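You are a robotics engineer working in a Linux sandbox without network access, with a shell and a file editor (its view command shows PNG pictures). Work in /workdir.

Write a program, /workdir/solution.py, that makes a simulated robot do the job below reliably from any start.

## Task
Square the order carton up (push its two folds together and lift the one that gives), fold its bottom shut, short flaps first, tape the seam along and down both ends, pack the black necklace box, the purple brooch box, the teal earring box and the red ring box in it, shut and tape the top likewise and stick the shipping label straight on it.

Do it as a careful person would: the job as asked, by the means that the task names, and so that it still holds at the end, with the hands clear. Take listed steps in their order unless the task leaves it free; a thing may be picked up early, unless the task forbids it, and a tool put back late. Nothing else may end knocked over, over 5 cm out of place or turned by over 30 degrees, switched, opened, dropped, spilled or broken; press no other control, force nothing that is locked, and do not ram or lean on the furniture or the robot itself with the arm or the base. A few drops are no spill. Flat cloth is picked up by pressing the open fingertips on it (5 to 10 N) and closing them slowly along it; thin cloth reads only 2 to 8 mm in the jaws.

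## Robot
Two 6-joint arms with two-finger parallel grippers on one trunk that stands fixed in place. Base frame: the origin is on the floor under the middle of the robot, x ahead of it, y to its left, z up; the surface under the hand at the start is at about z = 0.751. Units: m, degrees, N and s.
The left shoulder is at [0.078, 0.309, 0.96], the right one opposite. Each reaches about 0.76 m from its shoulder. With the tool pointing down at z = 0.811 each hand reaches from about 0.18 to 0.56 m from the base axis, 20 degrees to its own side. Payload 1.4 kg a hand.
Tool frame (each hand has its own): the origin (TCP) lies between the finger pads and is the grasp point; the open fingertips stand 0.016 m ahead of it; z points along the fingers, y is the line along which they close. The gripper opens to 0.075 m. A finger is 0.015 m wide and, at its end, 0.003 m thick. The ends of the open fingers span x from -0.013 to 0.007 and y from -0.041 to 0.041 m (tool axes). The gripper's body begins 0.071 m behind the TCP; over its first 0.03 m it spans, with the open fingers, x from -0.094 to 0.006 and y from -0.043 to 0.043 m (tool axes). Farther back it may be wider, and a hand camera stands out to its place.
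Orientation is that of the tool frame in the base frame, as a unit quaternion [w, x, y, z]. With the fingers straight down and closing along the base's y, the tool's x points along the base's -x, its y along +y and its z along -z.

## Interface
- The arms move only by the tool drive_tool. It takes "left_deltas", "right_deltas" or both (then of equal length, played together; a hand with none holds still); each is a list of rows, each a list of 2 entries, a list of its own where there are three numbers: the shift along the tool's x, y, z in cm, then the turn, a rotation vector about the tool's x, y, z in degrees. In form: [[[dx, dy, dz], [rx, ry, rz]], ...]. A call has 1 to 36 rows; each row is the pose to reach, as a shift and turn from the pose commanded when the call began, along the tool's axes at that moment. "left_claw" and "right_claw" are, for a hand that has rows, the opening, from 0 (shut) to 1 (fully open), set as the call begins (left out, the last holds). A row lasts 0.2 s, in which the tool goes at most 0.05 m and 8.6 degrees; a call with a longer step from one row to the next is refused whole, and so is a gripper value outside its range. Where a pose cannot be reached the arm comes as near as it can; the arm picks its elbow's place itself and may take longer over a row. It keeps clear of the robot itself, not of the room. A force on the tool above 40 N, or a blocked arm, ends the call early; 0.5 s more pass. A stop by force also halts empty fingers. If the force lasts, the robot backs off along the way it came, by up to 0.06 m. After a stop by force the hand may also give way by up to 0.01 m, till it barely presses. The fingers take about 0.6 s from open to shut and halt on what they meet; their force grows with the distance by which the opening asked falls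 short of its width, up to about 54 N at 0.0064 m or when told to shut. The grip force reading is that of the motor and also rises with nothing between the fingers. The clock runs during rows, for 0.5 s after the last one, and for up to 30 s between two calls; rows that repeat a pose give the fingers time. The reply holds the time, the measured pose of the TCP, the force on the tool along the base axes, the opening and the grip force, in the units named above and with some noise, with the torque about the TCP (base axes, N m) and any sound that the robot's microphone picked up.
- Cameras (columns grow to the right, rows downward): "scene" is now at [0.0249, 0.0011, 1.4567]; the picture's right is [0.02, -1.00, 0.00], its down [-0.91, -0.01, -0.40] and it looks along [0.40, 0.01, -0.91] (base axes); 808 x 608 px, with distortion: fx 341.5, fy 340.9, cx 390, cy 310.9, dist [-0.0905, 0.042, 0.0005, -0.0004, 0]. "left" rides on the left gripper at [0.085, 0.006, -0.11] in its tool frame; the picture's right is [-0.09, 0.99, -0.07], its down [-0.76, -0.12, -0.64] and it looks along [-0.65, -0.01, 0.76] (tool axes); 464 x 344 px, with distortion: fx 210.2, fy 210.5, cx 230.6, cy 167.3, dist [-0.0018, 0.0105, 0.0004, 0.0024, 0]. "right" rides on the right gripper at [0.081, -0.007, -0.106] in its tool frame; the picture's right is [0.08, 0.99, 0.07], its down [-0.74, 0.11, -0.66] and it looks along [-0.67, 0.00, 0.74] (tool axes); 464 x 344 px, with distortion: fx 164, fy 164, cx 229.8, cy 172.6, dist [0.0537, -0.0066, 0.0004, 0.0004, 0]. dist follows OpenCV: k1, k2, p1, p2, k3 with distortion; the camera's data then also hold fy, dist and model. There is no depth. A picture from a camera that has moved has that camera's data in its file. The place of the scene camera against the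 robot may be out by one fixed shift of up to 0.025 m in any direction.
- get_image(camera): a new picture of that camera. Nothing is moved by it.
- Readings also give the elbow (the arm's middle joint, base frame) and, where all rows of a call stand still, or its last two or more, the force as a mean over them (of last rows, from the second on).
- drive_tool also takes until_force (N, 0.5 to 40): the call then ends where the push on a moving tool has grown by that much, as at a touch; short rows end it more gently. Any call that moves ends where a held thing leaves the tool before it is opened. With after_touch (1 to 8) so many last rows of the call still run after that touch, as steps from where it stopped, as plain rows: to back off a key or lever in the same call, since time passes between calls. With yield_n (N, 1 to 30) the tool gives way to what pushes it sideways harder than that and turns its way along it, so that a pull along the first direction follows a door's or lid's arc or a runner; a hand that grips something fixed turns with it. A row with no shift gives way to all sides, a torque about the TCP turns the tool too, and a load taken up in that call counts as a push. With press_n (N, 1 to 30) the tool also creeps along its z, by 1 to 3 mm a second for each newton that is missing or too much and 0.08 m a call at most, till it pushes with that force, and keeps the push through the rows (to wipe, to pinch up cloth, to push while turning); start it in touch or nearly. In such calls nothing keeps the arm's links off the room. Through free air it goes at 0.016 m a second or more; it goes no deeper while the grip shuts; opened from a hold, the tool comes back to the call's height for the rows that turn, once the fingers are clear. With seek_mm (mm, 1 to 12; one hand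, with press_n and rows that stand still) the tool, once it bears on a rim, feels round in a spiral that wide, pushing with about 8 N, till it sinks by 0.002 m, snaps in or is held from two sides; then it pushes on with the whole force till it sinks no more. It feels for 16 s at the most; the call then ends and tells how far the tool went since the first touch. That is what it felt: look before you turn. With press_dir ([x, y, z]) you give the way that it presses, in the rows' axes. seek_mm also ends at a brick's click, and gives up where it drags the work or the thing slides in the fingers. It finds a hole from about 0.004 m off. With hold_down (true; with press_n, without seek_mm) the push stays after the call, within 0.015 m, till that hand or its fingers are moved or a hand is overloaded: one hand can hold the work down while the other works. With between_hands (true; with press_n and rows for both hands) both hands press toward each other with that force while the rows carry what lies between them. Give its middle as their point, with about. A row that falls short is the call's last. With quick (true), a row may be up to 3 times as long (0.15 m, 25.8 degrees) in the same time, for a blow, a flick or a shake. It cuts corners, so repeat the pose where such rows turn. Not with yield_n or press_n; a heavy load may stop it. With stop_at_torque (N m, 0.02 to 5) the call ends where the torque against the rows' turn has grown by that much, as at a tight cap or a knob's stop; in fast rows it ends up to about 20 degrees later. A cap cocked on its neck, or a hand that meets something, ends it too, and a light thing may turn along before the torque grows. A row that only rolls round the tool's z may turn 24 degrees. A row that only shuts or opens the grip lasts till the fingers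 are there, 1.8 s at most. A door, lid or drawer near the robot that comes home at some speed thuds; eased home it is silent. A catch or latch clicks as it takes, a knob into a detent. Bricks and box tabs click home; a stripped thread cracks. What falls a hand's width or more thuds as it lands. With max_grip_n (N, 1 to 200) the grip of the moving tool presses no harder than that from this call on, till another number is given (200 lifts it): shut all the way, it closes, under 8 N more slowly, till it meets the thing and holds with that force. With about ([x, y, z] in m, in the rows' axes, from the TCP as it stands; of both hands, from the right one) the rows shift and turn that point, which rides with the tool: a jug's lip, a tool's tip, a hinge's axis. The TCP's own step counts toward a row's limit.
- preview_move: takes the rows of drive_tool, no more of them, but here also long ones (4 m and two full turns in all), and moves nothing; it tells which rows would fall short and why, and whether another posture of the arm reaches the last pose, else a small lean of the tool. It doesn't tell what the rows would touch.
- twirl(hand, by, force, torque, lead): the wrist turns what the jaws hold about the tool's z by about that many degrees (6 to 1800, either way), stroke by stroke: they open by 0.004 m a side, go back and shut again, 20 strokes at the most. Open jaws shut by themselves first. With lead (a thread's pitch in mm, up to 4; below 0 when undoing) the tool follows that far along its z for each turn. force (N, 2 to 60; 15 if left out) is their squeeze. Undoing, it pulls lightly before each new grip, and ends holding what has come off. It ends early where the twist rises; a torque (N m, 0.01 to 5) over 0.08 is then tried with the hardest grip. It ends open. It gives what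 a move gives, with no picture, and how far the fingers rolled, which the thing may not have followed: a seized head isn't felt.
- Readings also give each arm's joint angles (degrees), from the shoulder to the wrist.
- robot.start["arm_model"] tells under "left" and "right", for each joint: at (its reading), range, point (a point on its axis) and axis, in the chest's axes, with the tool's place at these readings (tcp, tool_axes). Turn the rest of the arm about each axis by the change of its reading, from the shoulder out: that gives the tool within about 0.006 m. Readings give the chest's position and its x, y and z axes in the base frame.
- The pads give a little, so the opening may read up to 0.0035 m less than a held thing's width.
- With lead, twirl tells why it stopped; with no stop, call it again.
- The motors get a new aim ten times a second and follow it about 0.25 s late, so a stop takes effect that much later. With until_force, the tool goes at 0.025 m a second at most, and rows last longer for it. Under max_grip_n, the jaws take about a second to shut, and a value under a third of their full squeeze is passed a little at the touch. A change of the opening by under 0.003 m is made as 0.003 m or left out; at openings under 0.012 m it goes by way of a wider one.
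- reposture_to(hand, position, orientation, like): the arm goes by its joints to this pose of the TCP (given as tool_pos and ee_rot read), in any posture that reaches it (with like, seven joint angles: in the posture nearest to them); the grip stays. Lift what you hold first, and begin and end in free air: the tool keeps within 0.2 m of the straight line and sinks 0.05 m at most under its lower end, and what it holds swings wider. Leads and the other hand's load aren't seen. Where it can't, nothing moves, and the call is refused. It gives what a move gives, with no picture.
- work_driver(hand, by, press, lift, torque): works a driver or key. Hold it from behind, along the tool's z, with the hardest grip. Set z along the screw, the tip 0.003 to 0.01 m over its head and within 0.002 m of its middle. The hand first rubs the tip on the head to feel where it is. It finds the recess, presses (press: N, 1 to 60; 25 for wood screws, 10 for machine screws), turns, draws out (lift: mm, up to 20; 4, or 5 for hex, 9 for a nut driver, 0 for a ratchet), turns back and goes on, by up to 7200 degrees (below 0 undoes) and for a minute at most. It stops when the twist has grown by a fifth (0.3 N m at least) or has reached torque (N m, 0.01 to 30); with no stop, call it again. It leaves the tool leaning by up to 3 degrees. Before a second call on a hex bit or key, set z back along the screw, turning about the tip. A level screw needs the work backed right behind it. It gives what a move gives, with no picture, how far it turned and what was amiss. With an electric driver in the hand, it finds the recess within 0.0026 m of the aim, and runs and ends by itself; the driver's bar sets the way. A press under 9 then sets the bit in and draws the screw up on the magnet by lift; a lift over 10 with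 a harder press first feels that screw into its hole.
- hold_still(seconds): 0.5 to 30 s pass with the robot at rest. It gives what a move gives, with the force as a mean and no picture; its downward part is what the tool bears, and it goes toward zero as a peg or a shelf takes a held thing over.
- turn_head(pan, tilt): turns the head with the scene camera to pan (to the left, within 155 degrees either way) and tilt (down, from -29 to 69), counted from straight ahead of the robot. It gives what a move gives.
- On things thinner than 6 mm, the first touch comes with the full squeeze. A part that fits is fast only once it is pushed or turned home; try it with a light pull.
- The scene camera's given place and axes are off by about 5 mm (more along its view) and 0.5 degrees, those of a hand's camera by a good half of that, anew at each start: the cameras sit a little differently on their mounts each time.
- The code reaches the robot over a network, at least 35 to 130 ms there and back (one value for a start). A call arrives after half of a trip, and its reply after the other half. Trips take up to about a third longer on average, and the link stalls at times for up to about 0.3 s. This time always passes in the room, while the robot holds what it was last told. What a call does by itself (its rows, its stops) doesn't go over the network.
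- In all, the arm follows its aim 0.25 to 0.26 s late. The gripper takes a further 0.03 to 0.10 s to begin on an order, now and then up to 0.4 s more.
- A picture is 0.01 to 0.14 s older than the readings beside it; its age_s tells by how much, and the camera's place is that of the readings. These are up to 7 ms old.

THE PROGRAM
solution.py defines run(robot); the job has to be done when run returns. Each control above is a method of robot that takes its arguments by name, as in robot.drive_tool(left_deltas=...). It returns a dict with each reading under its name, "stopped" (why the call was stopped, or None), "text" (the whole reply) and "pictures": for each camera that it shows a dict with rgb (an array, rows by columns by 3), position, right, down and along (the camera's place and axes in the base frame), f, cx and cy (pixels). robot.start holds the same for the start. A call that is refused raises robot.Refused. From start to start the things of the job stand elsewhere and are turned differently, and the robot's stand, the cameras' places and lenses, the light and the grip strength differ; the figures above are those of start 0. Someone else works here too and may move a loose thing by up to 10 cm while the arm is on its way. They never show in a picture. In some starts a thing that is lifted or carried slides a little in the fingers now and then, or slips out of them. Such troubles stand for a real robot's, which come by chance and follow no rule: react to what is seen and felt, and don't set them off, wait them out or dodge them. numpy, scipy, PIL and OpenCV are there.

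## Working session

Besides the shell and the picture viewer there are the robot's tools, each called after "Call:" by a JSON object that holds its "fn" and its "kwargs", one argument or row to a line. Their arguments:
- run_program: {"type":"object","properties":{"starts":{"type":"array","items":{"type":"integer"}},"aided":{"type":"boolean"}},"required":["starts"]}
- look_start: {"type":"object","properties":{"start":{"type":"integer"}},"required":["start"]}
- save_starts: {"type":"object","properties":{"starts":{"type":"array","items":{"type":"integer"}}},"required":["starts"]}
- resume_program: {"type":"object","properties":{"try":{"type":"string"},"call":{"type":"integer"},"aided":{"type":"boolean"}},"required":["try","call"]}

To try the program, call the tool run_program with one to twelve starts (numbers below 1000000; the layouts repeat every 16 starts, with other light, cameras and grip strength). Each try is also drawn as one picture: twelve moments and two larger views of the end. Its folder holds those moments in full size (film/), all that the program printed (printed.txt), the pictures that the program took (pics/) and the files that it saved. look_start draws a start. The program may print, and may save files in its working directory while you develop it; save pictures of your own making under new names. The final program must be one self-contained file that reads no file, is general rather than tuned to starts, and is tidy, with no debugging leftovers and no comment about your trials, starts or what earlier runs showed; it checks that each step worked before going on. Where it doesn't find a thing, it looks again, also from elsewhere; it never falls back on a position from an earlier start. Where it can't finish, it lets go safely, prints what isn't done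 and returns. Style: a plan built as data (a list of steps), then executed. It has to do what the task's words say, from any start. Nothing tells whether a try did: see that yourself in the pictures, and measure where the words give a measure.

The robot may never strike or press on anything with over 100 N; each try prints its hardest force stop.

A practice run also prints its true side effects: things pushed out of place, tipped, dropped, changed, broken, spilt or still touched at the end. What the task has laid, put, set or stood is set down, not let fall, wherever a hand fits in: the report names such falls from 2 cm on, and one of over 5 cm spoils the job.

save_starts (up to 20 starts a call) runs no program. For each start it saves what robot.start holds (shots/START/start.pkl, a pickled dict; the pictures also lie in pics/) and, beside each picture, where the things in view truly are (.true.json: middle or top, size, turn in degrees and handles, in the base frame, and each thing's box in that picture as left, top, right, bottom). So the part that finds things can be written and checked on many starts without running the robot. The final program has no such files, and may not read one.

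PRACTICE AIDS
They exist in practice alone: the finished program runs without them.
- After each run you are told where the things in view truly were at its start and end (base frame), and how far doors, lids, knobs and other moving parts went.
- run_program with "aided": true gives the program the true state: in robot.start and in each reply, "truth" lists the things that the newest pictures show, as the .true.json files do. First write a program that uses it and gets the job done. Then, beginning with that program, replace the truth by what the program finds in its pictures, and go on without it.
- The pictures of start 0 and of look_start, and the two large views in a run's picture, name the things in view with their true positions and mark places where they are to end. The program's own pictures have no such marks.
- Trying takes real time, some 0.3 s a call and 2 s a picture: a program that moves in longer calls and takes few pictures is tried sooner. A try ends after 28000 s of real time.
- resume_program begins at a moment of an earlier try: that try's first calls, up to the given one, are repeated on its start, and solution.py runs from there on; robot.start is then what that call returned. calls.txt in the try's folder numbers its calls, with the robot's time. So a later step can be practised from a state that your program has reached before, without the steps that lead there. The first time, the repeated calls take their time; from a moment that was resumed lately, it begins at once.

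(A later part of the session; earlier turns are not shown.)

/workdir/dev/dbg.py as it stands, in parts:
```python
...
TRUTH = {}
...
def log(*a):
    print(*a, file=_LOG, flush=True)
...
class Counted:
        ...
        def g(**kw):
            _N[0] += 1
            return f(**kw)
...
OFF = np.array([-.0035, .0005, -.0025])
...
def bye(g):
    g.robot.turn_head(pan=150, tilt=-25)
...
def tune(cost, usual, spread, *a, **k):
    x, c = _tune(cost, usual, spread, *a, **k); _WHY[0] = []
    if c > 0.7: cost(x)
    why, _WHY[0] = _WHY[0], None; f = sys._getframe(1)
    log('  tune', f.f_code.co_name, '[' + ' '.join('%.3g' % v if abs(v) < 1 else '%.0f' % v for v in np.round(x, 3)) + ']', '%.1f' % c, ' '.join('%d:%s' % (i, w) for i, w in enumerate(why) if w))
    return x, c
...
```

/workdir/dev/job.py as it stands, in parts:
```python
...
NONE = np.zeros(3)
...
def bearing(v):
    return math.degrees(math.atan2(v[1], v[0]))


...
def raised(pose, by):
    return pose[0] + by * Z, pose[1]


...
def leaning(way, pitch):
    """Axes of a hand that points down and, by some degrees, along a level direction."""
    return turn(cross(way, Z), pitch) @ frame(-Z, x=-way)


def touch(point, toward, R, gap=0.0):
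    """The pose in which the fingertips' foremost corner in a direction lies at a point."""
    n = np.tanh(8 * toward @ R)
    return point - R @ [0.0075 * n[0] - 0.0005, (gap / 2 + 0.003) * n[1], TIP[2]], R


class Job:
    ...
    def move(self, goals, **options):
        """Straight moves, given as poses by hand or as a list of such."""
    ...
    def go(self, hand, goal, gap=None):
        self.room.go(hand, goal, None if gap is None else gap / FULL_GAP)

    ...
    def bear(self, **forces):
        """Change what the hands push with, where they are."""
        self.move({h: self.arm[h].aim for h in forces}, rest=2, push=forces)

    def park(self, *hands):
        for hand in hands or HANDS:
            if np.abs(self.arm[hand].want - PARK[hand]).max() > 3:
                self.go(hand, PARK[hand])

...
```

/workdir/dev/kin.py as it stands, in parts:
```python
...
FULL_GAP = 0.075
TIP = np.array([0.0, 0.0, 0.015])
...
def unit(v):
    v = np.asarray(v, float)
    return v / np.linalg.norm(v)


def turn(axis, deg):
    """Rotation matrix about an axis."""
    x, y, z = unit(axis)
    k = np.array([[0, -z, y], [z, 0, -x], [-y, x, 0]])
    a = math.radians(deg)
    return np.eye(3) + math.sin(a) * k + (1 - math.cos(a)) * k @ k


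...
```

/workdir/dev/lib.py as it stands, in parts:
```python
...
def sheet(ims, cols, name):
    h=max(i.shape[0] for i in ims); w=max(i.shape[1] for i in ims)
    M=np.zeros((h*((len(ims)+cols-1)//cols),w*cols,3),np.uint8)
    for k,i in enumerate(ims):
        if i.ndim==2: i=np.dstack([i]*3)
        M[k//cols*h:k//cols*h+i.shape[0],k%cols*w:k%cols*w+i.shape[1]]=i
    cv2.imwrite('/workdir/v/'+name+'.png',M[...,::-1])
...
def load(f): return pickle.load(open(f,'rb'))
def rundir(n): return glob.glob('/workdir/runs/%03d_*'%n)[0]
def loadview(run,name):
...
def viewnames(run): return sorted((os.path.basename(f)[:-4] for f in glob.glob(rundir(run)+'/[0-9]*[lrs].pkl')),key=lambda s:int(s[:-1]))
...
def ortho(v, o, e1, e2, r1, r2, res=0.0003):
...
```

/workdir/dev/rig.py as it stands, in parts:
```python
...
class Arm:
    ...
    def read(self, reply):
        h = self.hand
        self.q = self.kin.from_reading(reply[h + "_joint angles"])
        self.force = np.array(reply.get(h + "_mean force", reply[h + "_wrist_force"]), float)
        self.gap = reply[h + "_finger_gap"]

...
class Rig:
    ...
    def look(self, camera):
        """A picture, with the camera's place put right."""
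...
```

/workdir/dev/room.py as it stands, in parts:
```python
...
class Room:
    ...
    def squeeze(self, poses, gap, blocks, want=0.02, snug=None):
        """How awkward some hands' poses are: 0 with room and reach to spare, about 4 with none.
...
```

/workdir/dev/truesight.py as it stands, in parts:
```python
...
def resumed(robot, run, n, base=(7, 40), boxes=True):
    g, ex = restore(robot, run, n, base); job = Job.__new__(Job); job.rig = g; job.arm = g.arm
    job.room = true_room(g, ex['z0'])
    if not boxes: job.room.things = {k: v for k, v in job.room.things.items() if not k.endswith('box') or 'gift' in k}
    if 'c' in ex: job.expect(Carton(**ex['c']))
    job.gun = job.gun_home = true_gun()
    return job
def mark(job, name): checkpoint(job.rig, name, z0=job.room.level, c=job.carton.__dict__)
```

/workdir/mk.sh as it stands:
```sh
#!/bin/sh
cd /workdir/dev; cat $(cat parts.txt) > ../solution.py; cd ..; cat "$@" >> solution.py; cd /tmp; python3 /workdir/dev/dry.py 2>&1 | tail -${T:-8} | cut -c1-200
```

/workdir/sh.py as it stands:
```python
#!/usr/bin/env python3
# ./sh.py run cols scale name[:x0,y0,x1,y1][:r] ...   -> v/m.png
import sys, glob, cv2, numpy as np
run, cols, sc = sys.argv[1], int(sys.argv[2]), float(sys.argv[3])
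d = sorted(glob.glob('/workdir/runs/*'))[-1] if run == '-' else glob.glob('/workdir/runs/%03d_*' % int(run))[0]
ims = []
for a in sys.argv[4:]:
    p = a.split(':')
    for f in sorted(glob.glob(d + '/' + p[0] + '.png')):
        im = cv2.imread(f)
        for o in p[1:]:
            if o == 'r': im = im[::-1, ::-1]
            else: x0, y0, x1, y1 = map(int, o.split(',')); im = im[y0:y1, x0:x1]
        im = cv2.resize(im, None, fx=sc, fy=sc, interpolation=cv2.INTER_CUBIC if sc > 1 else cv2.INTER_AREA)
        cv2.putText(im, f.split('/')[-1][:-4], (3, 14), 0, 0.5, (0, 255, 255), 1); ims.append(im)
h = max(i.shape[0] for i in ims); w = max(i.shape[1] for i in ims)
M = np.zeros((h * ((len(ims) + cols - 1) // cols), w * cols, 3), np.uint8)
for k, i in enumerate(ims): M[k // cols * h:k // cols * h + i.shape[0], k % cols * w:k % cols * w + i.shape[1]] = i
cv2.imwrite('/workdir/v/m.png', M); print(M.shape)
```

View /workdir/v/m.png

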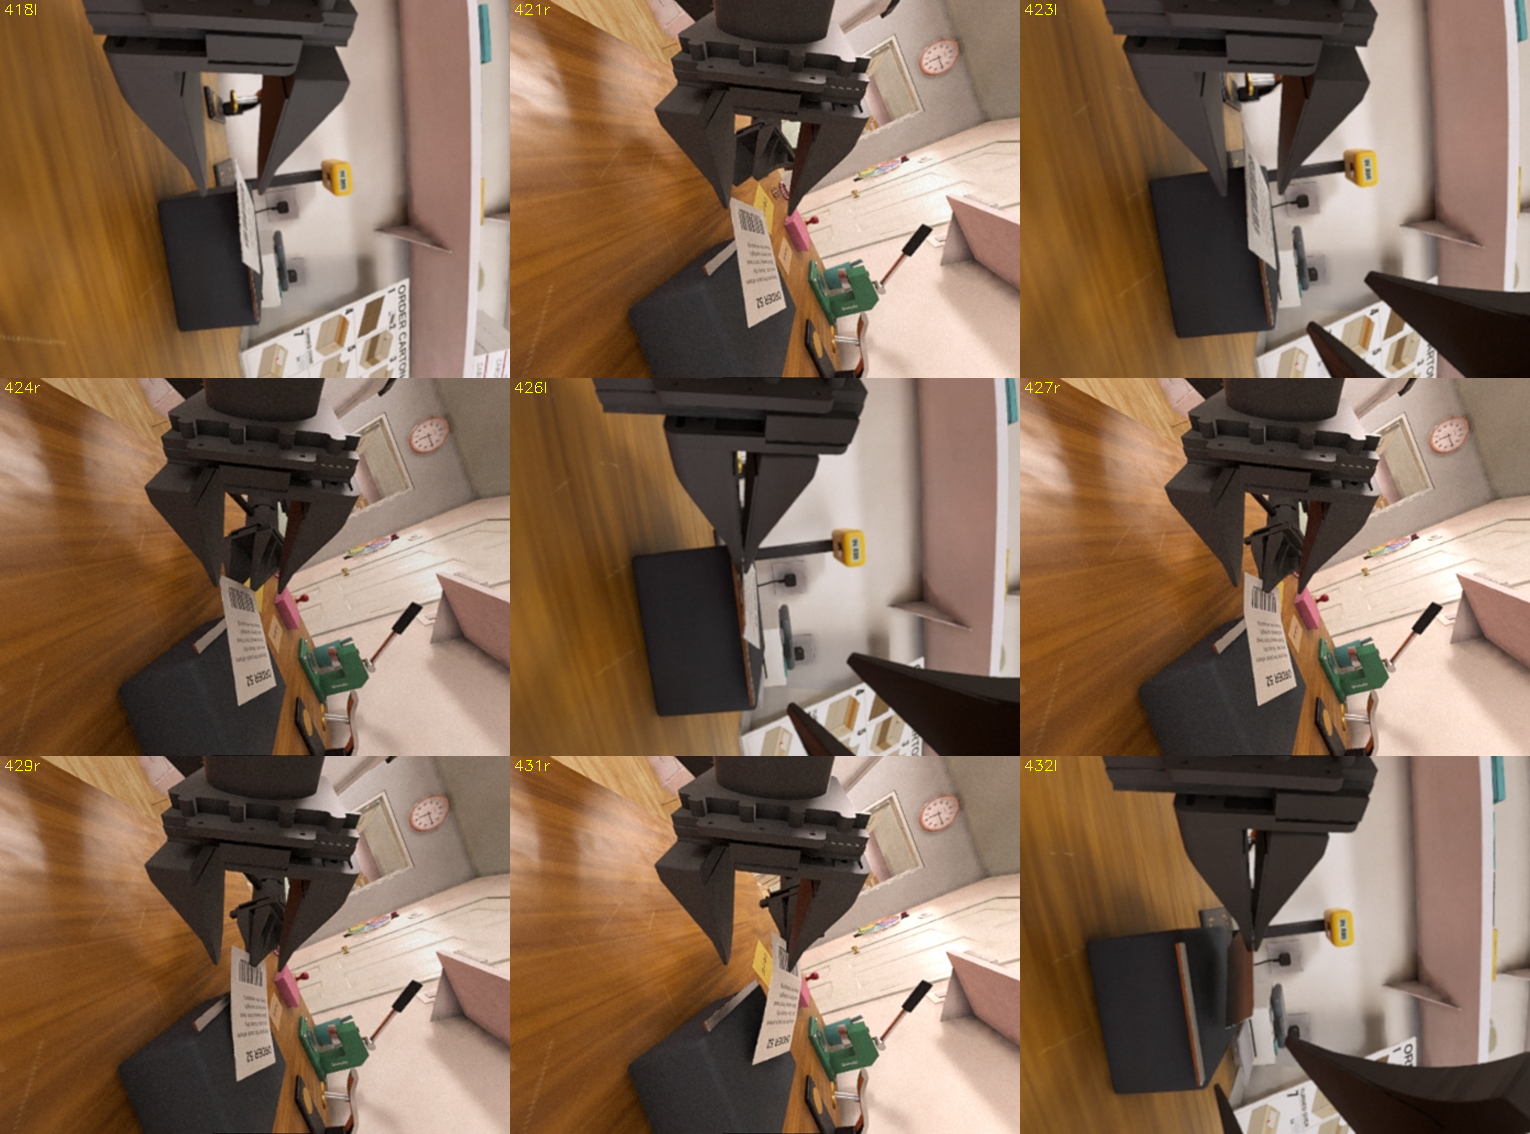

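```bash
cd /workdir && cat > dev/exp41.py <<'E'
def lab(job, c):
    t = TRUTH['shipping label']; log('   label', np.round(1000 * (np.array(t['centre']) + OFF - c.p - 0.0495 * Z) @ c.R), 'yaw %.0f' % (t['yaw'] + 90 - bearing(c.R[:, 0])), t['tilt'], t['foot_top_z'], t['size'])
def run(robot):
    job = resumed(robot, 58, 433, boxes=False); room = job.room; L = job.arm['left']; c = job.carton; g = job.rig
    room.things.pop('shipping label')
    try:
        u, w = c.R[:, 0], c.R[:, 1]; spot = c.p + 0.0495 * Z - 0.02 * w
        job.move({'left': raised(L.aim, 0.06)}, step=0.015); job.park('right')
        def lay(s, z, pitch, under=0.0):
            R = leaning(turn(Z, -9) @ u, pitch) @ turn(Z, -90)
            return spot + s * u + z * Z - R @ (TIP + [0, under / 2, 0]), R
        def press(x, s=0.02): return touch(spot + s * u, -Z, leaning(turn(Z, x[0]) @ X, x[1]) @ turn(Z, x[2]))
        blocks = room.blocks(['carton'])
        x, _ = tune(lambda x: room.squeeze({'left': lay(-0.043, 0.004, 66), 'right': press(x)}, 0, blocks), [20, 10, 0], [30, 15, 40])
        job.move({'left': lay(-0.035, 0.09, 77)}); g.look('scene'); lab(job, c)
        job.go('right', raised(press(x, 0.05), 0.09), 0); g.look('right')
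        for a, pitch in ((28, 77), (20, 74), (12, 70), (6, 68), (2, 66)):
            job.move({'left': lay(0.057 - 0.1 * math.cos(math.radians(a)), 0.1 * math.sin(math.radians(a)), pitch)}, step=0.005); lab(job, c)
            if a in (28, 12, 2): g.look('right')
        g.look('left')
        job.move({'right': [raised(press(x), 0.02), press(x)]}, step=0.012); job.bear(right=-6 * Z); lab(job, c); g.look('left'); mark(job, 'pressed')
        job.move({'left': lay(-0.043, 0.0035, 66, 0.012)}, claws={'left': 0.016 / FULL_GAP}, rest=2); lab(job, c); g.look('left')
        job.move({'left': lay(-0.08, 0.004, 66, 0.016)}, step=0.004); lab(job, c); g.look('left')
        job.move({'left': lay(-0.11, 0.03, 66, 0.016)}); job.bear(right=NONE); job.move({'right': raised(press(x), 0.06)}); lab(job, c); g.look('left'); g.look('right')
        mark(job, 'let go')
    except Trouble as e: log('TROUBLE', e)
    bye(job.rig)
E
T=13 ./mk.sh dev/job.py dev/sight_gun.py dev/flaps.py dev/tape.py dev/truesight.py dev/exp41.py | grep -v label
```

```text
  tune run [20 10 0] 0.0 
dry ok: 28 calls, 28 s
```

Call:
{"fn": "resume_program", "kwargs": {
  "try": "058_start3",
  "call": 433,
  "aided": true
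}}

```text
start 3: the program ran to its end; ended at 724 s after 28 calls; force stops 0; side effects: none; picture: runs/059_start3/film.png
truly, at the start (base frame, m): order carton middle [0.466, -0.13, 0.746], turned -87.0 degrees; black necklace box middle [0.392, 0.201, 0.759], turned -120.0 degrees; order carton inside top [0.424, -0.132, 0.82], turned -87.0 degrees; purple brooch box middle [0.351, 0.082, 0.761], turned -90.0 degrees; teal earring box middle [0.457, 0.096, 0.76], turned -101.0 degrees; red ring box middle [0.498, 0.204, 0.765], turned -83.0 degrees; shipping label middle [0.595, 0.101, 0.82], turned -95.0 degrees; order carton left bottom flap middle [0.384, -0.101, 0.752], turned to 0.0 degrees (shut 90.0, open 0.0); order carton front bottom flap middle [0.382, -0.133, 0.746], turned to 0.0 degrees (shut 90.0, open 0.0); order carton left wall middle [0.465, -0.097, 0.752], turned to 2.0 degrees (shut 90.0, open 0.0); order carton back bottom flap middle [0.389, -0.278, 0.755], turned to 0.0 degrees (shut 90.0, open 0.0); order carton back wall middle [0.473, -0.274, 0.755], turned to 178.0 degrees (shut 90.0, open 0.0); order carton left top flap middle [0.545, -0.093, 0.752], turned to 0.0 degrees (shut 90.0, open 0.0); order carton front top flap middle [0.55, -0.126, 0.746], turned to 0.0 degrees (shut 90.0, open 0.0); order carton back top flap middle [0.557, -0.271, 0.755], turned to 0.0 degrees (shut 90.0, open 0.0); label feeder middle [0.621, 0.098, 0.782], turned -95.0 degrees
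truly, at the end (base frame, m): order carton middle [0.412, -0.263, 0.794], turned 132.0 degrees; shipping label middle [0.448, -0.225, 0.844], turned -139.0 degrees; order carton right top flap middle [0.42, -0.161, 0.838], turned to 90.0 degrees (shut 90.0, open 0.0); order carton front top flap middle [0.44, -0.238, 0.841], turned to 90.3 degrees (shut 90.0, open 0.0); order carton right wall middle [0.395, -0.134, 0.794], turned to 89.7 degrees (shut 90.0, open 0.0); order carton back top flap middle [0.494, -0.187, 0.841], turned to 90.3 degrees (shut 90.0, open 0.0); order carton left top flap middle [0.514, -0.264, 0.838], turned to 90.0 degrees (shut 90.0, open 0.0); order carton right bottom flap middle [0.42, -0.161, 0.75], turned to 89.7 degrees (shut 90.0, open 0.0); order carton left wall middle [0.539, -0.291, 0.794], turned to 89.7 degrees (shut 90.0, open 0.0); order carton back wall middle [0.522, -0.162, 0.794], turned to 90.3 degrees (shut 90.0, open 0.0); red tape gun middle [0.555, -0.451, 0.774], turned 38.0 degrees; label feeder middle [0.621, 0.098, 0.782], turned -95.0 degrees; leaflet middle [0.878, -0.311, 0.939], turned -88.0 degrees
truly, parts that move: order carton left bottom flap turns from 90 (shut) to 0 (open) degrees: 0 at the start, 0 to 0 on the way, 0 at the end; order carton front bottom flap turns from 90 (shut) to 0 (open) degrees: 0 at the start, 0 to 0 on the way, 0 at the end; order carton left wall turns from 90 (shut) to 0 (open) degrees: 2 at the start, 2 to 89.7 on the way, 89.7 at the end; order carton back bottom flap turns from 90 (shut) to 0 (open) degrees: 0 at the start, 0 to 0 on the way, 0 at the end; order carton back wall turns from 90 (shut) to 0 (open) degrees: 178 at the start, 90.3 to 178 on the way, 90.3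 at the end; order carton left top flap turns from 90 (shut) to 0 (open) degrees: 0 at the start, 0 to 90 on the way, 90 at the end; order carton front top flap turns from 90 (shut) to 0 (open) degrees: 0 at the start, 0 to 90.3 on the way, 90.3 at the end; order carton back top flap turns from 90 (shut) to 0 (open) degrees: 0 at the start, 0 to 90.3 on the way, 90.3 at the end
```

```bash
cd /workdir && ./lg 200 150 | grep -v PIC | sed 's/label\[.*//'; ./sh.py - 3 1.1 '*[lr]:r'
```

```text
/workdir/runs/059_start3/
#434 t=692 l[542 159 928] e[0 -1 -2] f[0 0 0] g0.3  C[0.412,-0.261,0.794] y132 t90 ftf=90 ktf=90 
#435 t=697 r[266 -512 1017] e[1 0 -2] f[0 0 1] g44.7  
  tune run [20 10 0] 0.0 
#436 t=700 l[416 -185 933] e[-1 1 -1] f[1 -2 0] g0.3  gun[0.555,-0.451,0.774] y38 t0 
   label [ -2. -22.  70.] yaw -1 28 [0.888, 0.938] [0.076, 0.114, 0.0]
#438 t=703 r[482 -258 944] e[-3 2 -3] f[0 0 2] g0.0  
#440 t=705 l[419 -188 890] e[-1 1 -1] f[1 -1 0] g0.3  
   label [  2. -22.  25.] yaw -1 29 [0.843, 0.894] [0.076, 0.114, 0.0]
#442 t=707 l[415 -185 879] e[-1 0 0] f[0 0 0] g0.3  
   label [  0. -22.  19.] yaw -1 21 [0.843, 0.882] [0.076, 0.114, 0.0]
#443 t=708 l[413 -182 866] e[0 0 0] f[1 -1 -1] g0.3  
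   label [ -2. -22.  13.] yaw -1 13 [0.843, 0.87] [0.076, 0.114, 0.0]
#445 t=709 l[411 -180 858] e[-1 1 1] f[1 -2 -1] g0.3  
   label [ -3. -22.   9.] yaw -1 5 [0.843, 0.862] [0.076, 0.114, 0.0]
#446 t=710 l[412 -182 855] e[0 -1 5] f[1 -2 -2] g0.3  C[0.413,-0.263,0.794] y132 t90 
   label [ -2. -22.   9.] yaw -1 4 [0.843, 0.86] [0.076, 0.114, 0.0]
#449 t=712 r[464 -237 857] e[-1 1 0] f[0 0 0] g0.0  
#450 t=713 r[464 -237 857] e[-1 1 0] f[0 0 -6] g0.0  C[0.412,-0.263,0.794] y132 t90 
   label [ -1. -23.   9.] yaw -1 3 [0.843, 0.86] [0.076, 0.114, 0.0]
CHECKPOINT pressed 451
#452 t=715 l[413 -183 857] e[0 0 1] f[0 -1 -1] g16.3  
   label [ -2. -22.   5.] yaw -1 0 [0.842, 0.853] [0.076, 0.114, 0.0]
#454 t=717 l[389 -156 857] e[0 0 -1] f[0 0 0] g16.3  
   label [ -2. -23.   1.] yaw -1 0 [0.842, 0.846] [0.076, 0.114, 0.0]
#456 t=718 l[368 -135 883] e[-1 -1 -1] f[0 1 0] g16.3  
#457 t=719 r[464 -237 856] e[-1 0 -1] f[0 0 0] g0.0  
#458 t=721 r[465 -238 914] e[0 0 -2] f[0 0 2] g0.0  
   label [ -2. -23.   1.] yaw -1 0 [0.842, 0.845] [0.076, 0.114, 0.0]
CHECKPOINT let go 460
(1512, 1530, 3)
```

View /workdir/v/m.png

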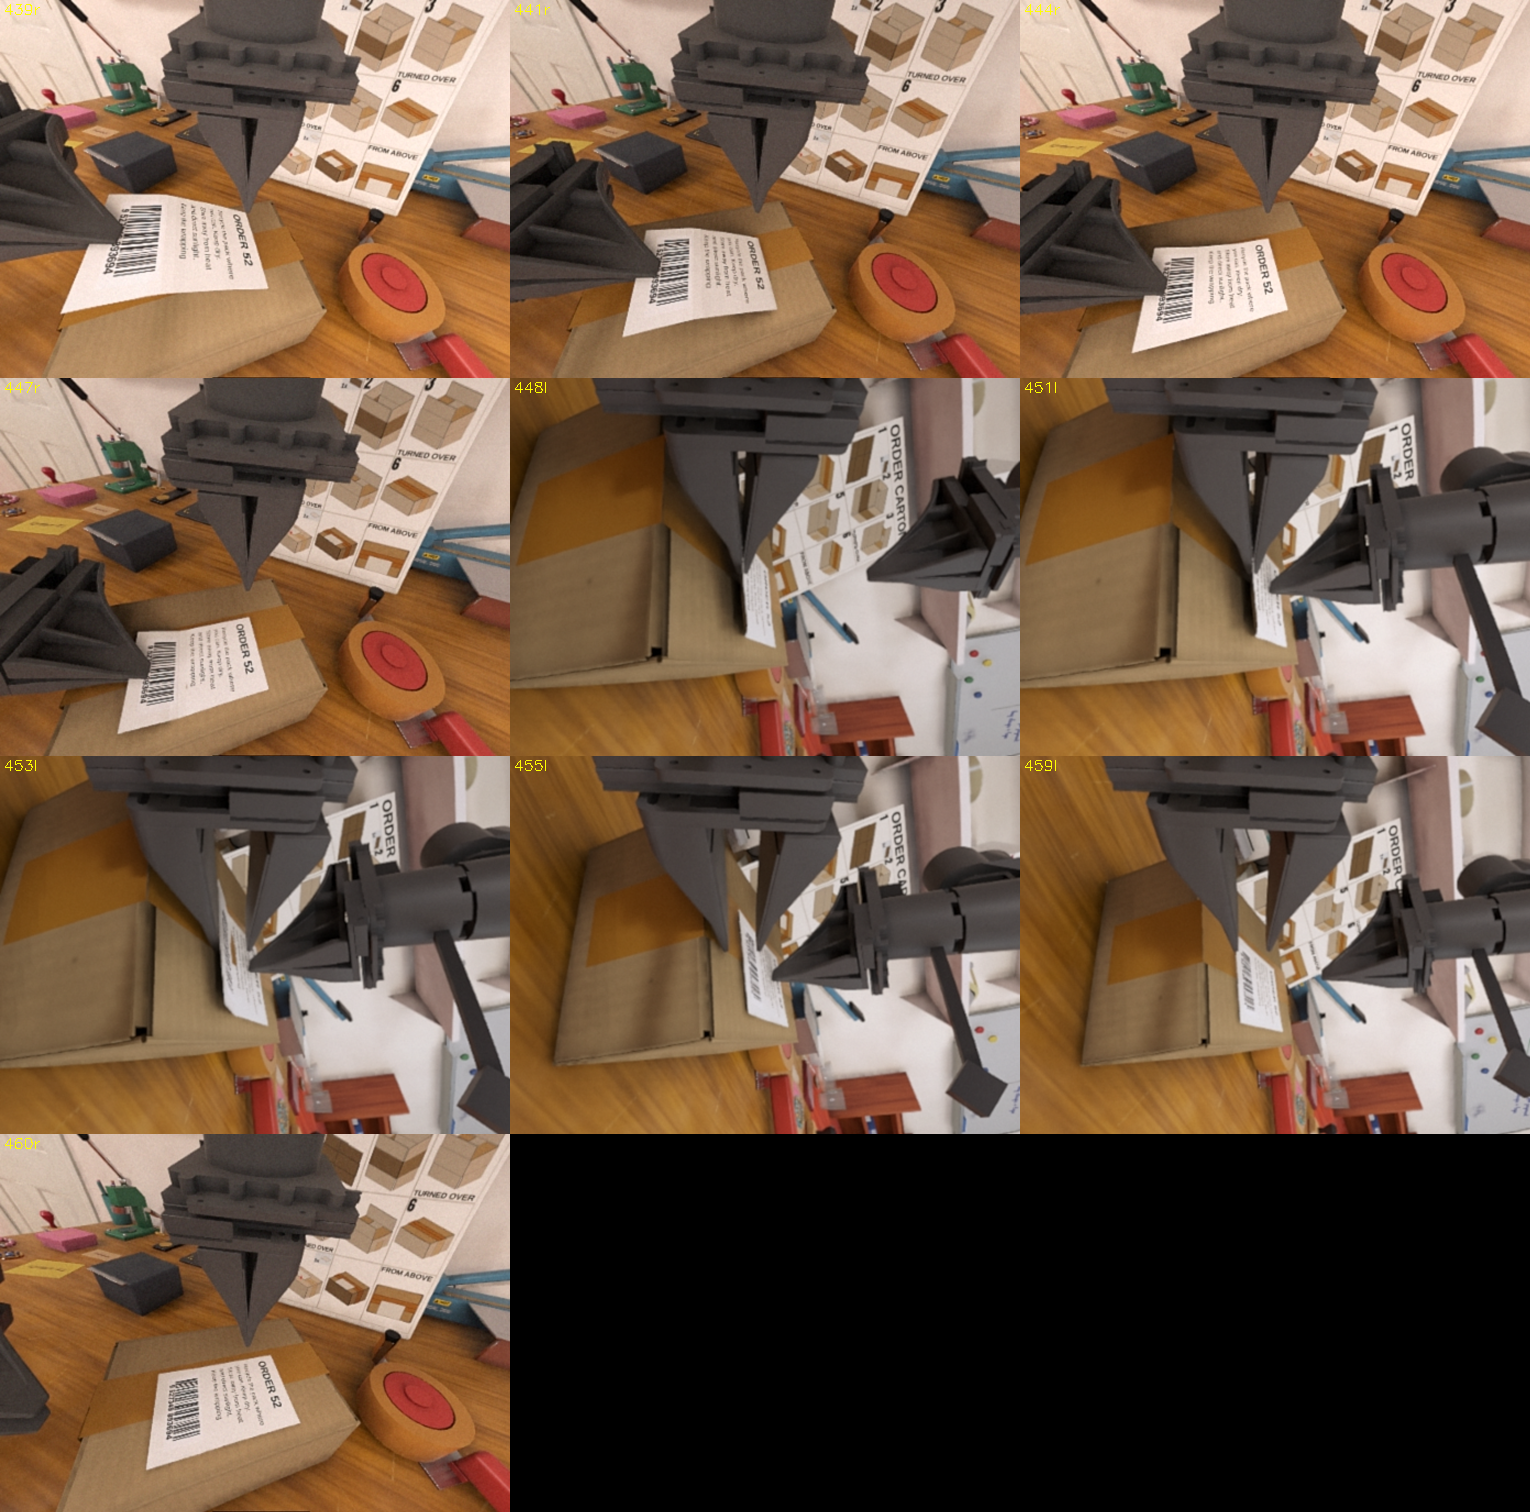

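```bash
cd /workdir && python3 - <<'E'
exec(open('/workdir/dev/lib.py').read())
best=[]
c=np.array([0.878,-0.311,0.939])
P=np.array([0.85,-0.42,0.8])
for r in range(7,60):
    for n in viewnames(r):
        d=load(rundir(r)+'/'+n+'.pkl')['view']
        if 'start3' not in rundir(r): continue
        l=(P-d['p'])@d['R']
        if l[2]>0 and abs(l[0]/l[2])<1.0 and abs(l[1]/l[2])<0.7: best.append((np.linalg.norm(l)/d['f'][0]*l[2]/np.linalg.norm(l),r,n))
best.sort(); print(best[:8])
ims=[]
for _,r,n in best[:8]:
    v=loadview(r,n); ims.append(ortho(v,P+[-0.02,0,0],-Y,unit([0.25,0,1]),(-0.13,0.1),(-0.07,0.09),0.0006))
sheet(ims,4,'m')
E
```

```text
[(np.float64(0.0013314961742728778), 34, '170r'), (np.float64(0.00194851031398728), 34, '164r'), (np.float64(0.001987671109179181), 11, '054l'), (np.float64(0.00209506549193324), 7, '058l'), (np.float64(0.0021079305260811197), 49, '355l'), (np.float64(0.002185973580252965), 8, '057l'), (np.float64(0.0023313379580622616), 43, '222r'), (np.float64(0.0023581569387199647), 43, '278r')]
```

View /workdir/v/m.png

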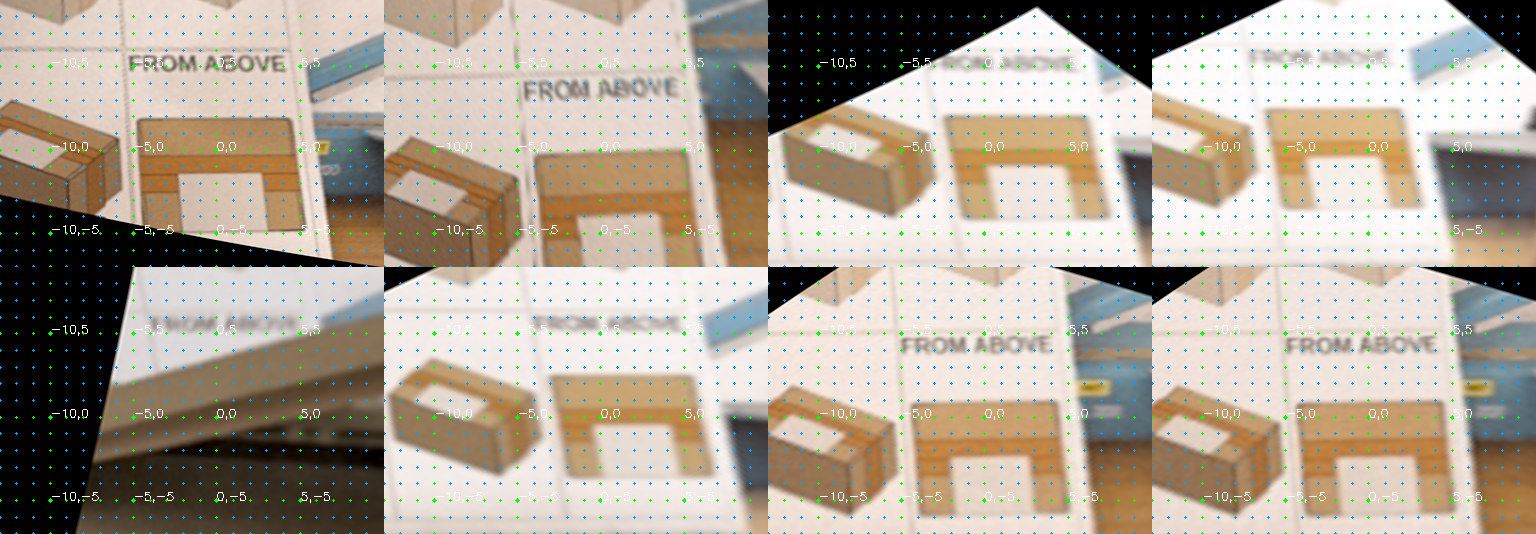

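```bash
cd /workdir && cat dev/exp11.py dev/exp14.py dev/exp17.py dev/exp30.py
```

```text
def run(robot):
    g, ex = restore(robot, 7, 40); z0 = ex['z0']
    L, Rr = g.arm['left'], g.arm['right']
    g.look('scene')
    tip = np.array([0.007, 0, 0.015])
    A, u, v = folds(z0)
    RL = turn(v, -19) @ frame(-Z, x=-v); RR = turn(v, -8) @ frame(-Z, x=-u)
    pl = A - RL @ [0, -0.003, 0.015]; pr = A + 0.355 * u - RR @ tip
    g.swing({'left': (pl - 0.012 * u + 0.12 * Z, RL), 'right': (pr + 0.012 * u + 0.12 * Z, RR)}, claws={'left': 0., 'right': 0.6})
    g.line({'left': (pl - 0.01 * u + 0.012 * Z, RL), 'right': (pr + 0.01 * u + 0.012 * Z, RR)}, step=0.015)
    g.line({'left': (pl - 0.007 * u + 0.0 * Z, RL), 'right': (pr + 0.007 * u + 0.001 * Z, RR)}, step=0.005, push={'left': -6 * Z})
    o = pr - 0.008 * u + 0.001 * Z
    g.line({'right': (o, RR)}, step=0.005, rest=1)
    g.line({'left': L.aim, 'right': Rr.aim}, rest=4, push={'left': 5 * u - 6 * Z, 'right': -7 * u})
    g.line({'left': L.aim, 'right': (o + 0.012 * Z, RR)}, step=0.002, push={'left': 14 * u - 6 * Z, 'right': -17 * u})
    g.line({'left': L.aim, 'right': (o + 0.024 * Z - 0.003 * u, RR)}, step=0.003)
    def arc(a, r=0.145, drop=0.004):
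        R = turn(v, -8 - max(0, a - 40) * 0.35) @ frame(-Z, x=-u)
        return o + RR @ tip - R @ tip - 0.145 * u + turn(-v, a) @ u * r - drop * Z, R
    def stop(a):
        R = turn(v, -a) @ frame(-Z, x=-v); return A - 0.007 * u - R @ [0, -0.003, 0.015] + 0.003 * Z, R
    g.line({'left': [stop(20), stop(21)], 'right': [arc(15), arc(20)]}, step=0.006, push={'left': 7 * u - 6 * Z, 'right': -9 * u})
    g.line({'left': [stop(a) for a in (23, 25, 27, 29)], 'right': [arc(a, drop=0.008) for a in range(25, 41, 5)]}, step=0.013, push={'left': 3 * u - 4 * Z, 'right': -4 * u - Z})
    g.line({'left': [stop(a) for a in np.linspace(30, 40, 10)], 'right': [arc(a, drop=0.012) for a in range(45, 91, 5)]}, step=0.013, push={'left': 1 * u - 3 * Z, 'right': -2 * u - 1 * Z})
    g.line({'left': L.aim, 'right': [arc(a, drop=0.012) for a in range(90, 24, -5)]}, step=0.008, push={'left': 0 * Z, 'right': 0 * u})
    g.line({'left': [(L.aim[0] - 0.02 * u + 0.01 * Z, L.aim[1]), (L.aim[0] - 0.05 * u + 0.12 * Z, L.aim[1])], 'right': (Rr.aim[0] + 0.05 * u + 0.1 * Z, Rr.aim[1])})
    g.swing({'right': np.array([-30., 0, 100, 60, 0, 0])})
    g.look('scene'); checkpoint(g, 'opened', z0=z0)
    A, u, v = folds(z0)
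    P = piv('back bottom flap') - 0.055 * v - 0.03 * u
    zt = unit(v + 1.0 * u); R = frame(zt, x=-u)
    log(L.margin((P, R)), L.margin((P - 0.06 * zt, R)))
    g.swing({'left': [(P - 0.07 * zt + 0.1 * Z, R), (P - 0.06 * zt, R)]}, claws={'left': 0.45})
    g.look('left')
    g.line({'left': (P, R)}, step=0.012); g.grip({'left': 0})
    g.look('scene')
    u2 = turn(Z, -20) @ X; M = np.column_stack([u2, -Z, np.cross(u2, -Z)]) @ np.array([u, v, Z])
    P2 = np.array([0.42, -0.1, z0 + 0.2225])
    g.line({'left': [(P + 0.12 * Z, R), (P2 + 0.06 * Z, M @ R)]})
    g.look('scene')
    g.line({'left': (P2, M @ R)}, step=0.01)
    g.look('scene'); checkpoint(g, 'standing', z0=z0)
    bye(g)

def stand_up(g, room, c, place, yaw):
    L = g.arm['left']; z0 = room.level
    def local(x):
        s, b, pitch = x[:3]
        p = c.R.T @ (c.hinge(2) - c.p) + [s, 0, FLAP - 0.012]
        R = frame(turn(Y, -b) @ -Z, x=-X)
        return p, R, R @ turn(X, -pitch * np.sign(R[1, 1]) * -1)
    def ends(x):
        p, R, Rp = local(x); end = Carton([x[3], x[4], z0 + DEPTH / 2 + FLAP], turn(Z, x[5]), c.skew)
        grasp = c.p + c.R @ p, c.R @ Rp
        return (grasp[0] - 0.045 * c.R @ R[:, 2], grasp[1]), grasp, (end.p + end.R @ p, end.R @ R), end
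    blocks = room.blocks(['carton']); rest = room.blocks(['carton', 'table'])
    def cost(x):
        a, b, e, end = ends(x)
        return (sum(room.squeeze({'left': p}, 0.035, blocks) for p in (a, b, e, (e[0] + 0.04 * Z, e[1])))
                + 4 * max(0, 1 - distances(filled(end.blocks()[8:], 0.05), rest).min() / 0.04) ** 2)
    x, k = tune(cost, [-0.01, 35, 12, *place, yaw], [0.02, 8, 8, 0.03, 0.03, 15]); log('stand', x, k)
    a, b, e, end = ends(x); log('tool z', b[1][:, 2], L.joints(b), L.joints(e))
    room.go('left', a, 0.45)
    g.line({'left': b}, step=0.012); g.line({'left': (b[0] + 0.012 * Z, b[1])}, step=0.004, claws={'left': 0})
    g.look('scene')
    g.line({'left': [(b[0] + 0.15 * Z, blend(b, e, 0.3)[1]), (e[0] + 0.04 * Z, e[1])]})
    g.line({'left': e}, step=0.01); g.grip({'left': 0.4})
    g.line({'left': (e[0] - 0.05 * e[1][:, 2], e[1])})
    return end

def set_walls(g, room, c, top):
    u = c.R[:, 0]; A, _, C, _ = c.corners(); ang0 = math.degrees(math.atan2(*(C - A)[1::-1]))
    def state(th, ang):
        k = math.degrees(math.atan2(WIDTH * math.sin(math.radians(th)), LENGTH + WIDTH * math.cos(math.radians(th))))
        return Carton(c.p, turn(Z, ang - k), th, c.flaps)
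    GAP = 0.024
    def poses(x, th, back=0):
        m = state(th, ang0); out = {}
        for h, i, (yaw, down, z) in (('left', 0, x[:3]), ('right', 2, x[3:])):
            d = turn(Z, ang0 + 90 * i) @ X; t = turn(Z, yaw) @ d
            R = frame(t * math.cos(math.radians(down)) - Z * math.sin(math.radians(down)), x=-t - Z)
            depth = GAP / 2 / math.tan(math.radians(th / 2))
            out[h] = m.corners()[i] + z * Z + d * (0.002 - back) - R @ TIP, R
        return out, m
    blocks = room.blocks(['carton'])
    def cost(x):
        return sum(room.squeeze(p, GAP, blocks, snug=m.blocks()) for p, m in (poses(x, c.skew, 0.03), poses(x, c.skew), poses(x, 90), poses(x, top)))
    x, k = tune(cost, [0, 20, 0, 0, 25, 0], [15, 15, 0.01] * 2); log('walls', x, k)
def run(robot):
    g, ex = restore(robot, 17, 55); z0 = ex['z0']
    room = true_room(g, z0); c = true_carton(g); room.things['carton'] = c.blocks()
    t = time.time()
    c = stand_up(g, room, c, [0.42, -0.2], -60); room.things['carton'] = c.blocks(); log(time.time() - t)
    g.look('scene'); checkpoint(g, 'standing', z0=z0)
    set_walls(g, room, c, 140); log(time.time() - t)
    bye(g)

def bearing(v): return math.degrees(math.atan2(v[1], v[0]))
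def set_walls(g, room, c, top, place, yaw):
    def state(th, ang, p): return Carton([*p[:2], c.p[2]], turn(Z, ang - th), th, c.flaps)
    def pose(m, h, x, back=0):
        i = 3 if h == 'left' else 1; d = m.side(1)[1]
        R = turn(cross(d, Z), x[0]) @ frame(-Z, x=-d)
        return m.hinge(i) + (FLAP - 0.012 + back) * Z + d * x[1], R
    blocks = room.blocks(['carton'])
    ang0 = bearing(c.R[:, 0]) + c.skew
    K = [[c.skew, ang0, *c.p[:2]], [90, yaw + 90, *place], [top, yaw + 100, *place]]
    keys = [state(k[0], k[1], k[2:]) for k in K]
    plan = {}
    for h in HANDS:
        r = [tune(lambda x: room.squeeze({h: pose(m, h, x)}, 0.003, blocks) + room.squeeze({h: pose(m, h, x, 0.04)}, 0.05, blocks), [20, 0], [15, 0.0], 3, 10) for m in keys]
        plan[h] = [x for x, _ in r]; log(h, r)
    def at(s, back=0):
        f = lambda vals: np.array([np.interp(s, [0, 1, 2], v) for v in np.array(vals).T])
        th, ang, px, py = f(K)
        return {h: pose(state(th, ang, [px, py]), h, f(plan[h]), back) for h in HANDS}
    log([round(room.squeeze(at(s), 0.003, blocks), 1) for s in np.linspace(0, 2, 9)])
    for h in HANDS: room.go(h, at(0, 0.045)[h], 0.55)
    def sweep(ss, up):
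        ps = [at(s, up) for s in ss]; g.line({h: [p[h] for p in ps] for h in HANDS}, step=0.02)
    sweep([0], 0); g.grip({h: 0 for h in HANDS}); g.look('scene'); sweep(np.linspace(0., 1, 8), 0.012); sweep(np.linspace(1.1, 2, 8), 0.012); g.look('scene'); sweep(np.linspace(2, 1, 8), 0.012)
    sweep([1], 0); g.grip({h: 0.3 for h in HANDS})
    g.line(at(1, 0.04))
def short_flaps(g, room, c):
    def at(a, r=0.055, out=0):
        P = {}
        for h, i in (('left', 3), ('right', 1)):
            d = c.side(1)[1]; run, face = c.flap(i, 0, a); n = c.side(i)[2]
            R = turn(cross(Z, n), np.interp(a, [90, 140], [14, 3])) @ turn(cross(d, Z), np.interp(a, [0, 140], [20, 12])) @ frame(-Z, x=-d)
            P[h] = c.hinge(i) + r * run + (0.003 + out) * face - 0.012 * d - R @ TIP, R
        return P
    def sweep(angles):
        ps = [at(a) for a in angles]; g.line({h: [p[h] for p in ps] for h in HANDS}, step=0.02)
    g.line({h: [at(0, 0.09, 0.015)[h], at(0, 0.055, 0.015)[h]] for h in HANDS})
    for a in (30, 60, 90): sweep(np.linspace(a - 30, a, 4))
    g.look('scene')
    sweep(np.linspace(90, 10, 6)); sweep(np.linspace(10, 115, 8)); sweep(np.linspace(115, 30, 6)); sweep(np.linspace(30, 145, 10)); g.look('scene'); sweep(np.linspace(145, 50, 8))
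def run(robot):
    g, ex = restore(robot, 20, 63); z0 = ex['z0']; g.look('scene')
    room = true_room(g, z0); c = true_carton(g); room.things['carton'] = c.blocks()
    set_walls(g, room, c, 145, [0.39, -0.18], -90)
    g.look('scene'); checkpoint(g, 'square', z0=z0)
    c = true_carton(g)
    if abs(c.skew - 90) < 15: short_flaps(g, room, c)
    bye(g)
def flip(g, room, c):
    z0 = room.level; OUT, DEP = 0.07, 0.078
    radius, start = math.hypot(0.108 + OUT, DEP), math.degrees(math.atan2(DEP, 0.108 + OUT))
    def state(x, s, off=0.0):
        """s: 0 clamp, 1 lifted, 2 above the arc, 3 down"""
        yaw, ex, ey = x[12:]; k = np.interp(s, [0.5, 2], [0, 1])
        K = turn(Z, yaw * k) @ c.R; n = K[:, 1]
        th = np.interp(s, [0, 0.4, 0.8, 1, 2, 3], [0, 18, 46, 100, 100, 180]); R = K @ turn(Y, th)
        a = np.r_[c.p[:2], z0] - OUT * c.R[:, 0] + np.interp(s, [0, 1], [0.17 - DEP, 0.215]) * Z
        E = turn(Z, yaw) @ c.R
        b = np.r_[c.p[:2] + [ex, ey], z0] + E @ ([-0.108, 0, 0] + turn(Y, np.interp(s, [2, 3], [-85, 0])) @ [0.108 + OUT, 0, DEP]) + np.interp(s, [2, 2.1], [0.03, 0]) * Z
        m = a + np.interp(s, [1, 2], [0, 1]) * (b - a); P = {}
        for i, (h, sg) in enumerate((('left', 1), ('right', -1))):
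            l, az, r = x[6 * i:6 * i + 3] + k * (x[6 * i + 3:6 * i + 6] - x[6 * i:6 * i + 3])
            P[h] = touch(m + sg * n * (0.0755 + off), -sg * n, K @ turn(Y, -az) @ turn(X, -sg * l) @ frame(-Z, x=-X) @ turn(Z, sg * r))
        return Carton(m + R @ [OUT, 0, DEP - 0.05], R, c.skew, c.flaps), n, P
    blocks = room.blocks(['carton'])
    def cost(x): return sum(room.squeeze(P, 0, blocks, snug=m.blocks()) for m, n, P in (state(x, s, o) for s, o in ((0, 0), (0, 0.02), (1, 0), (2, 0), (3, 0), (3, 0.02))))
    x, k = tune(cost, [42, 55, -18, 42, 40, -18, 42, 15, -18, 42, 35, -18, 30, -0.03, 0.0], [5, 12, 3] * 4 + [10, 0.015, 0.015], 8, 20); log('flip', x, k)
    P = state(x, 0, 0.02)[2]
    for h in HANDS: room.go(h, P[h], 0)
    F = 5.5
    def run(S, F, **k):
        T = [state(x, s) for s in S]
        sweep(g, [t[2] for t in T], push={'right': [F * (t[1] + 0.08 * Z) for t in T], 'left': [F * (0.08 * Z - t[1]) for t in T]}, **k)
        try:
            m = true_carton(g); log('   s %.1f' % S[-1], [_i(1000 * (a.pose[0] + a.pose[1] @ TIP - m.p) @ m.R) for a in g.arm.values()], _i(rotvec(T[-1][0].R.T @ m.R)))
        except Exception: pass
    run([0], 0); run([0], F, rest=2)
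    K = [0, 0.4, 0.8, 1, 2, 2.1, 2.3, 2.5, 2.75, 3]
    for a, b in zip(K, K[1:]):
        run(np.linspace(a, b, round((b - a) / 0.05) + 1)[1:], F, spin=8)
        if b in (1, 2, 2.5): g.look('scene')
    run([3], 0, rest=2); sweep(g, [state(x, 3, 0.025)[2]]); g.look('scene')
    c = true_carton(g, 'top'); room.things['carton'] = c.blocks()
    for h in HANDS: room.go(h, both(ASIDE)[h], 1)
    g.look('scene')
def run(robot):
    g, ex = restore(robot, 36, 163, base=(29, 140)); z0 = ex['z0']; g.look('scene')
    room = true_room(g, z0); c = true_carton(g); room.things['carton'] = c.blocks()
    flip(g, room, c)
    checkpoint(g, 'flipped', z0=z0)
    bye(g)
```

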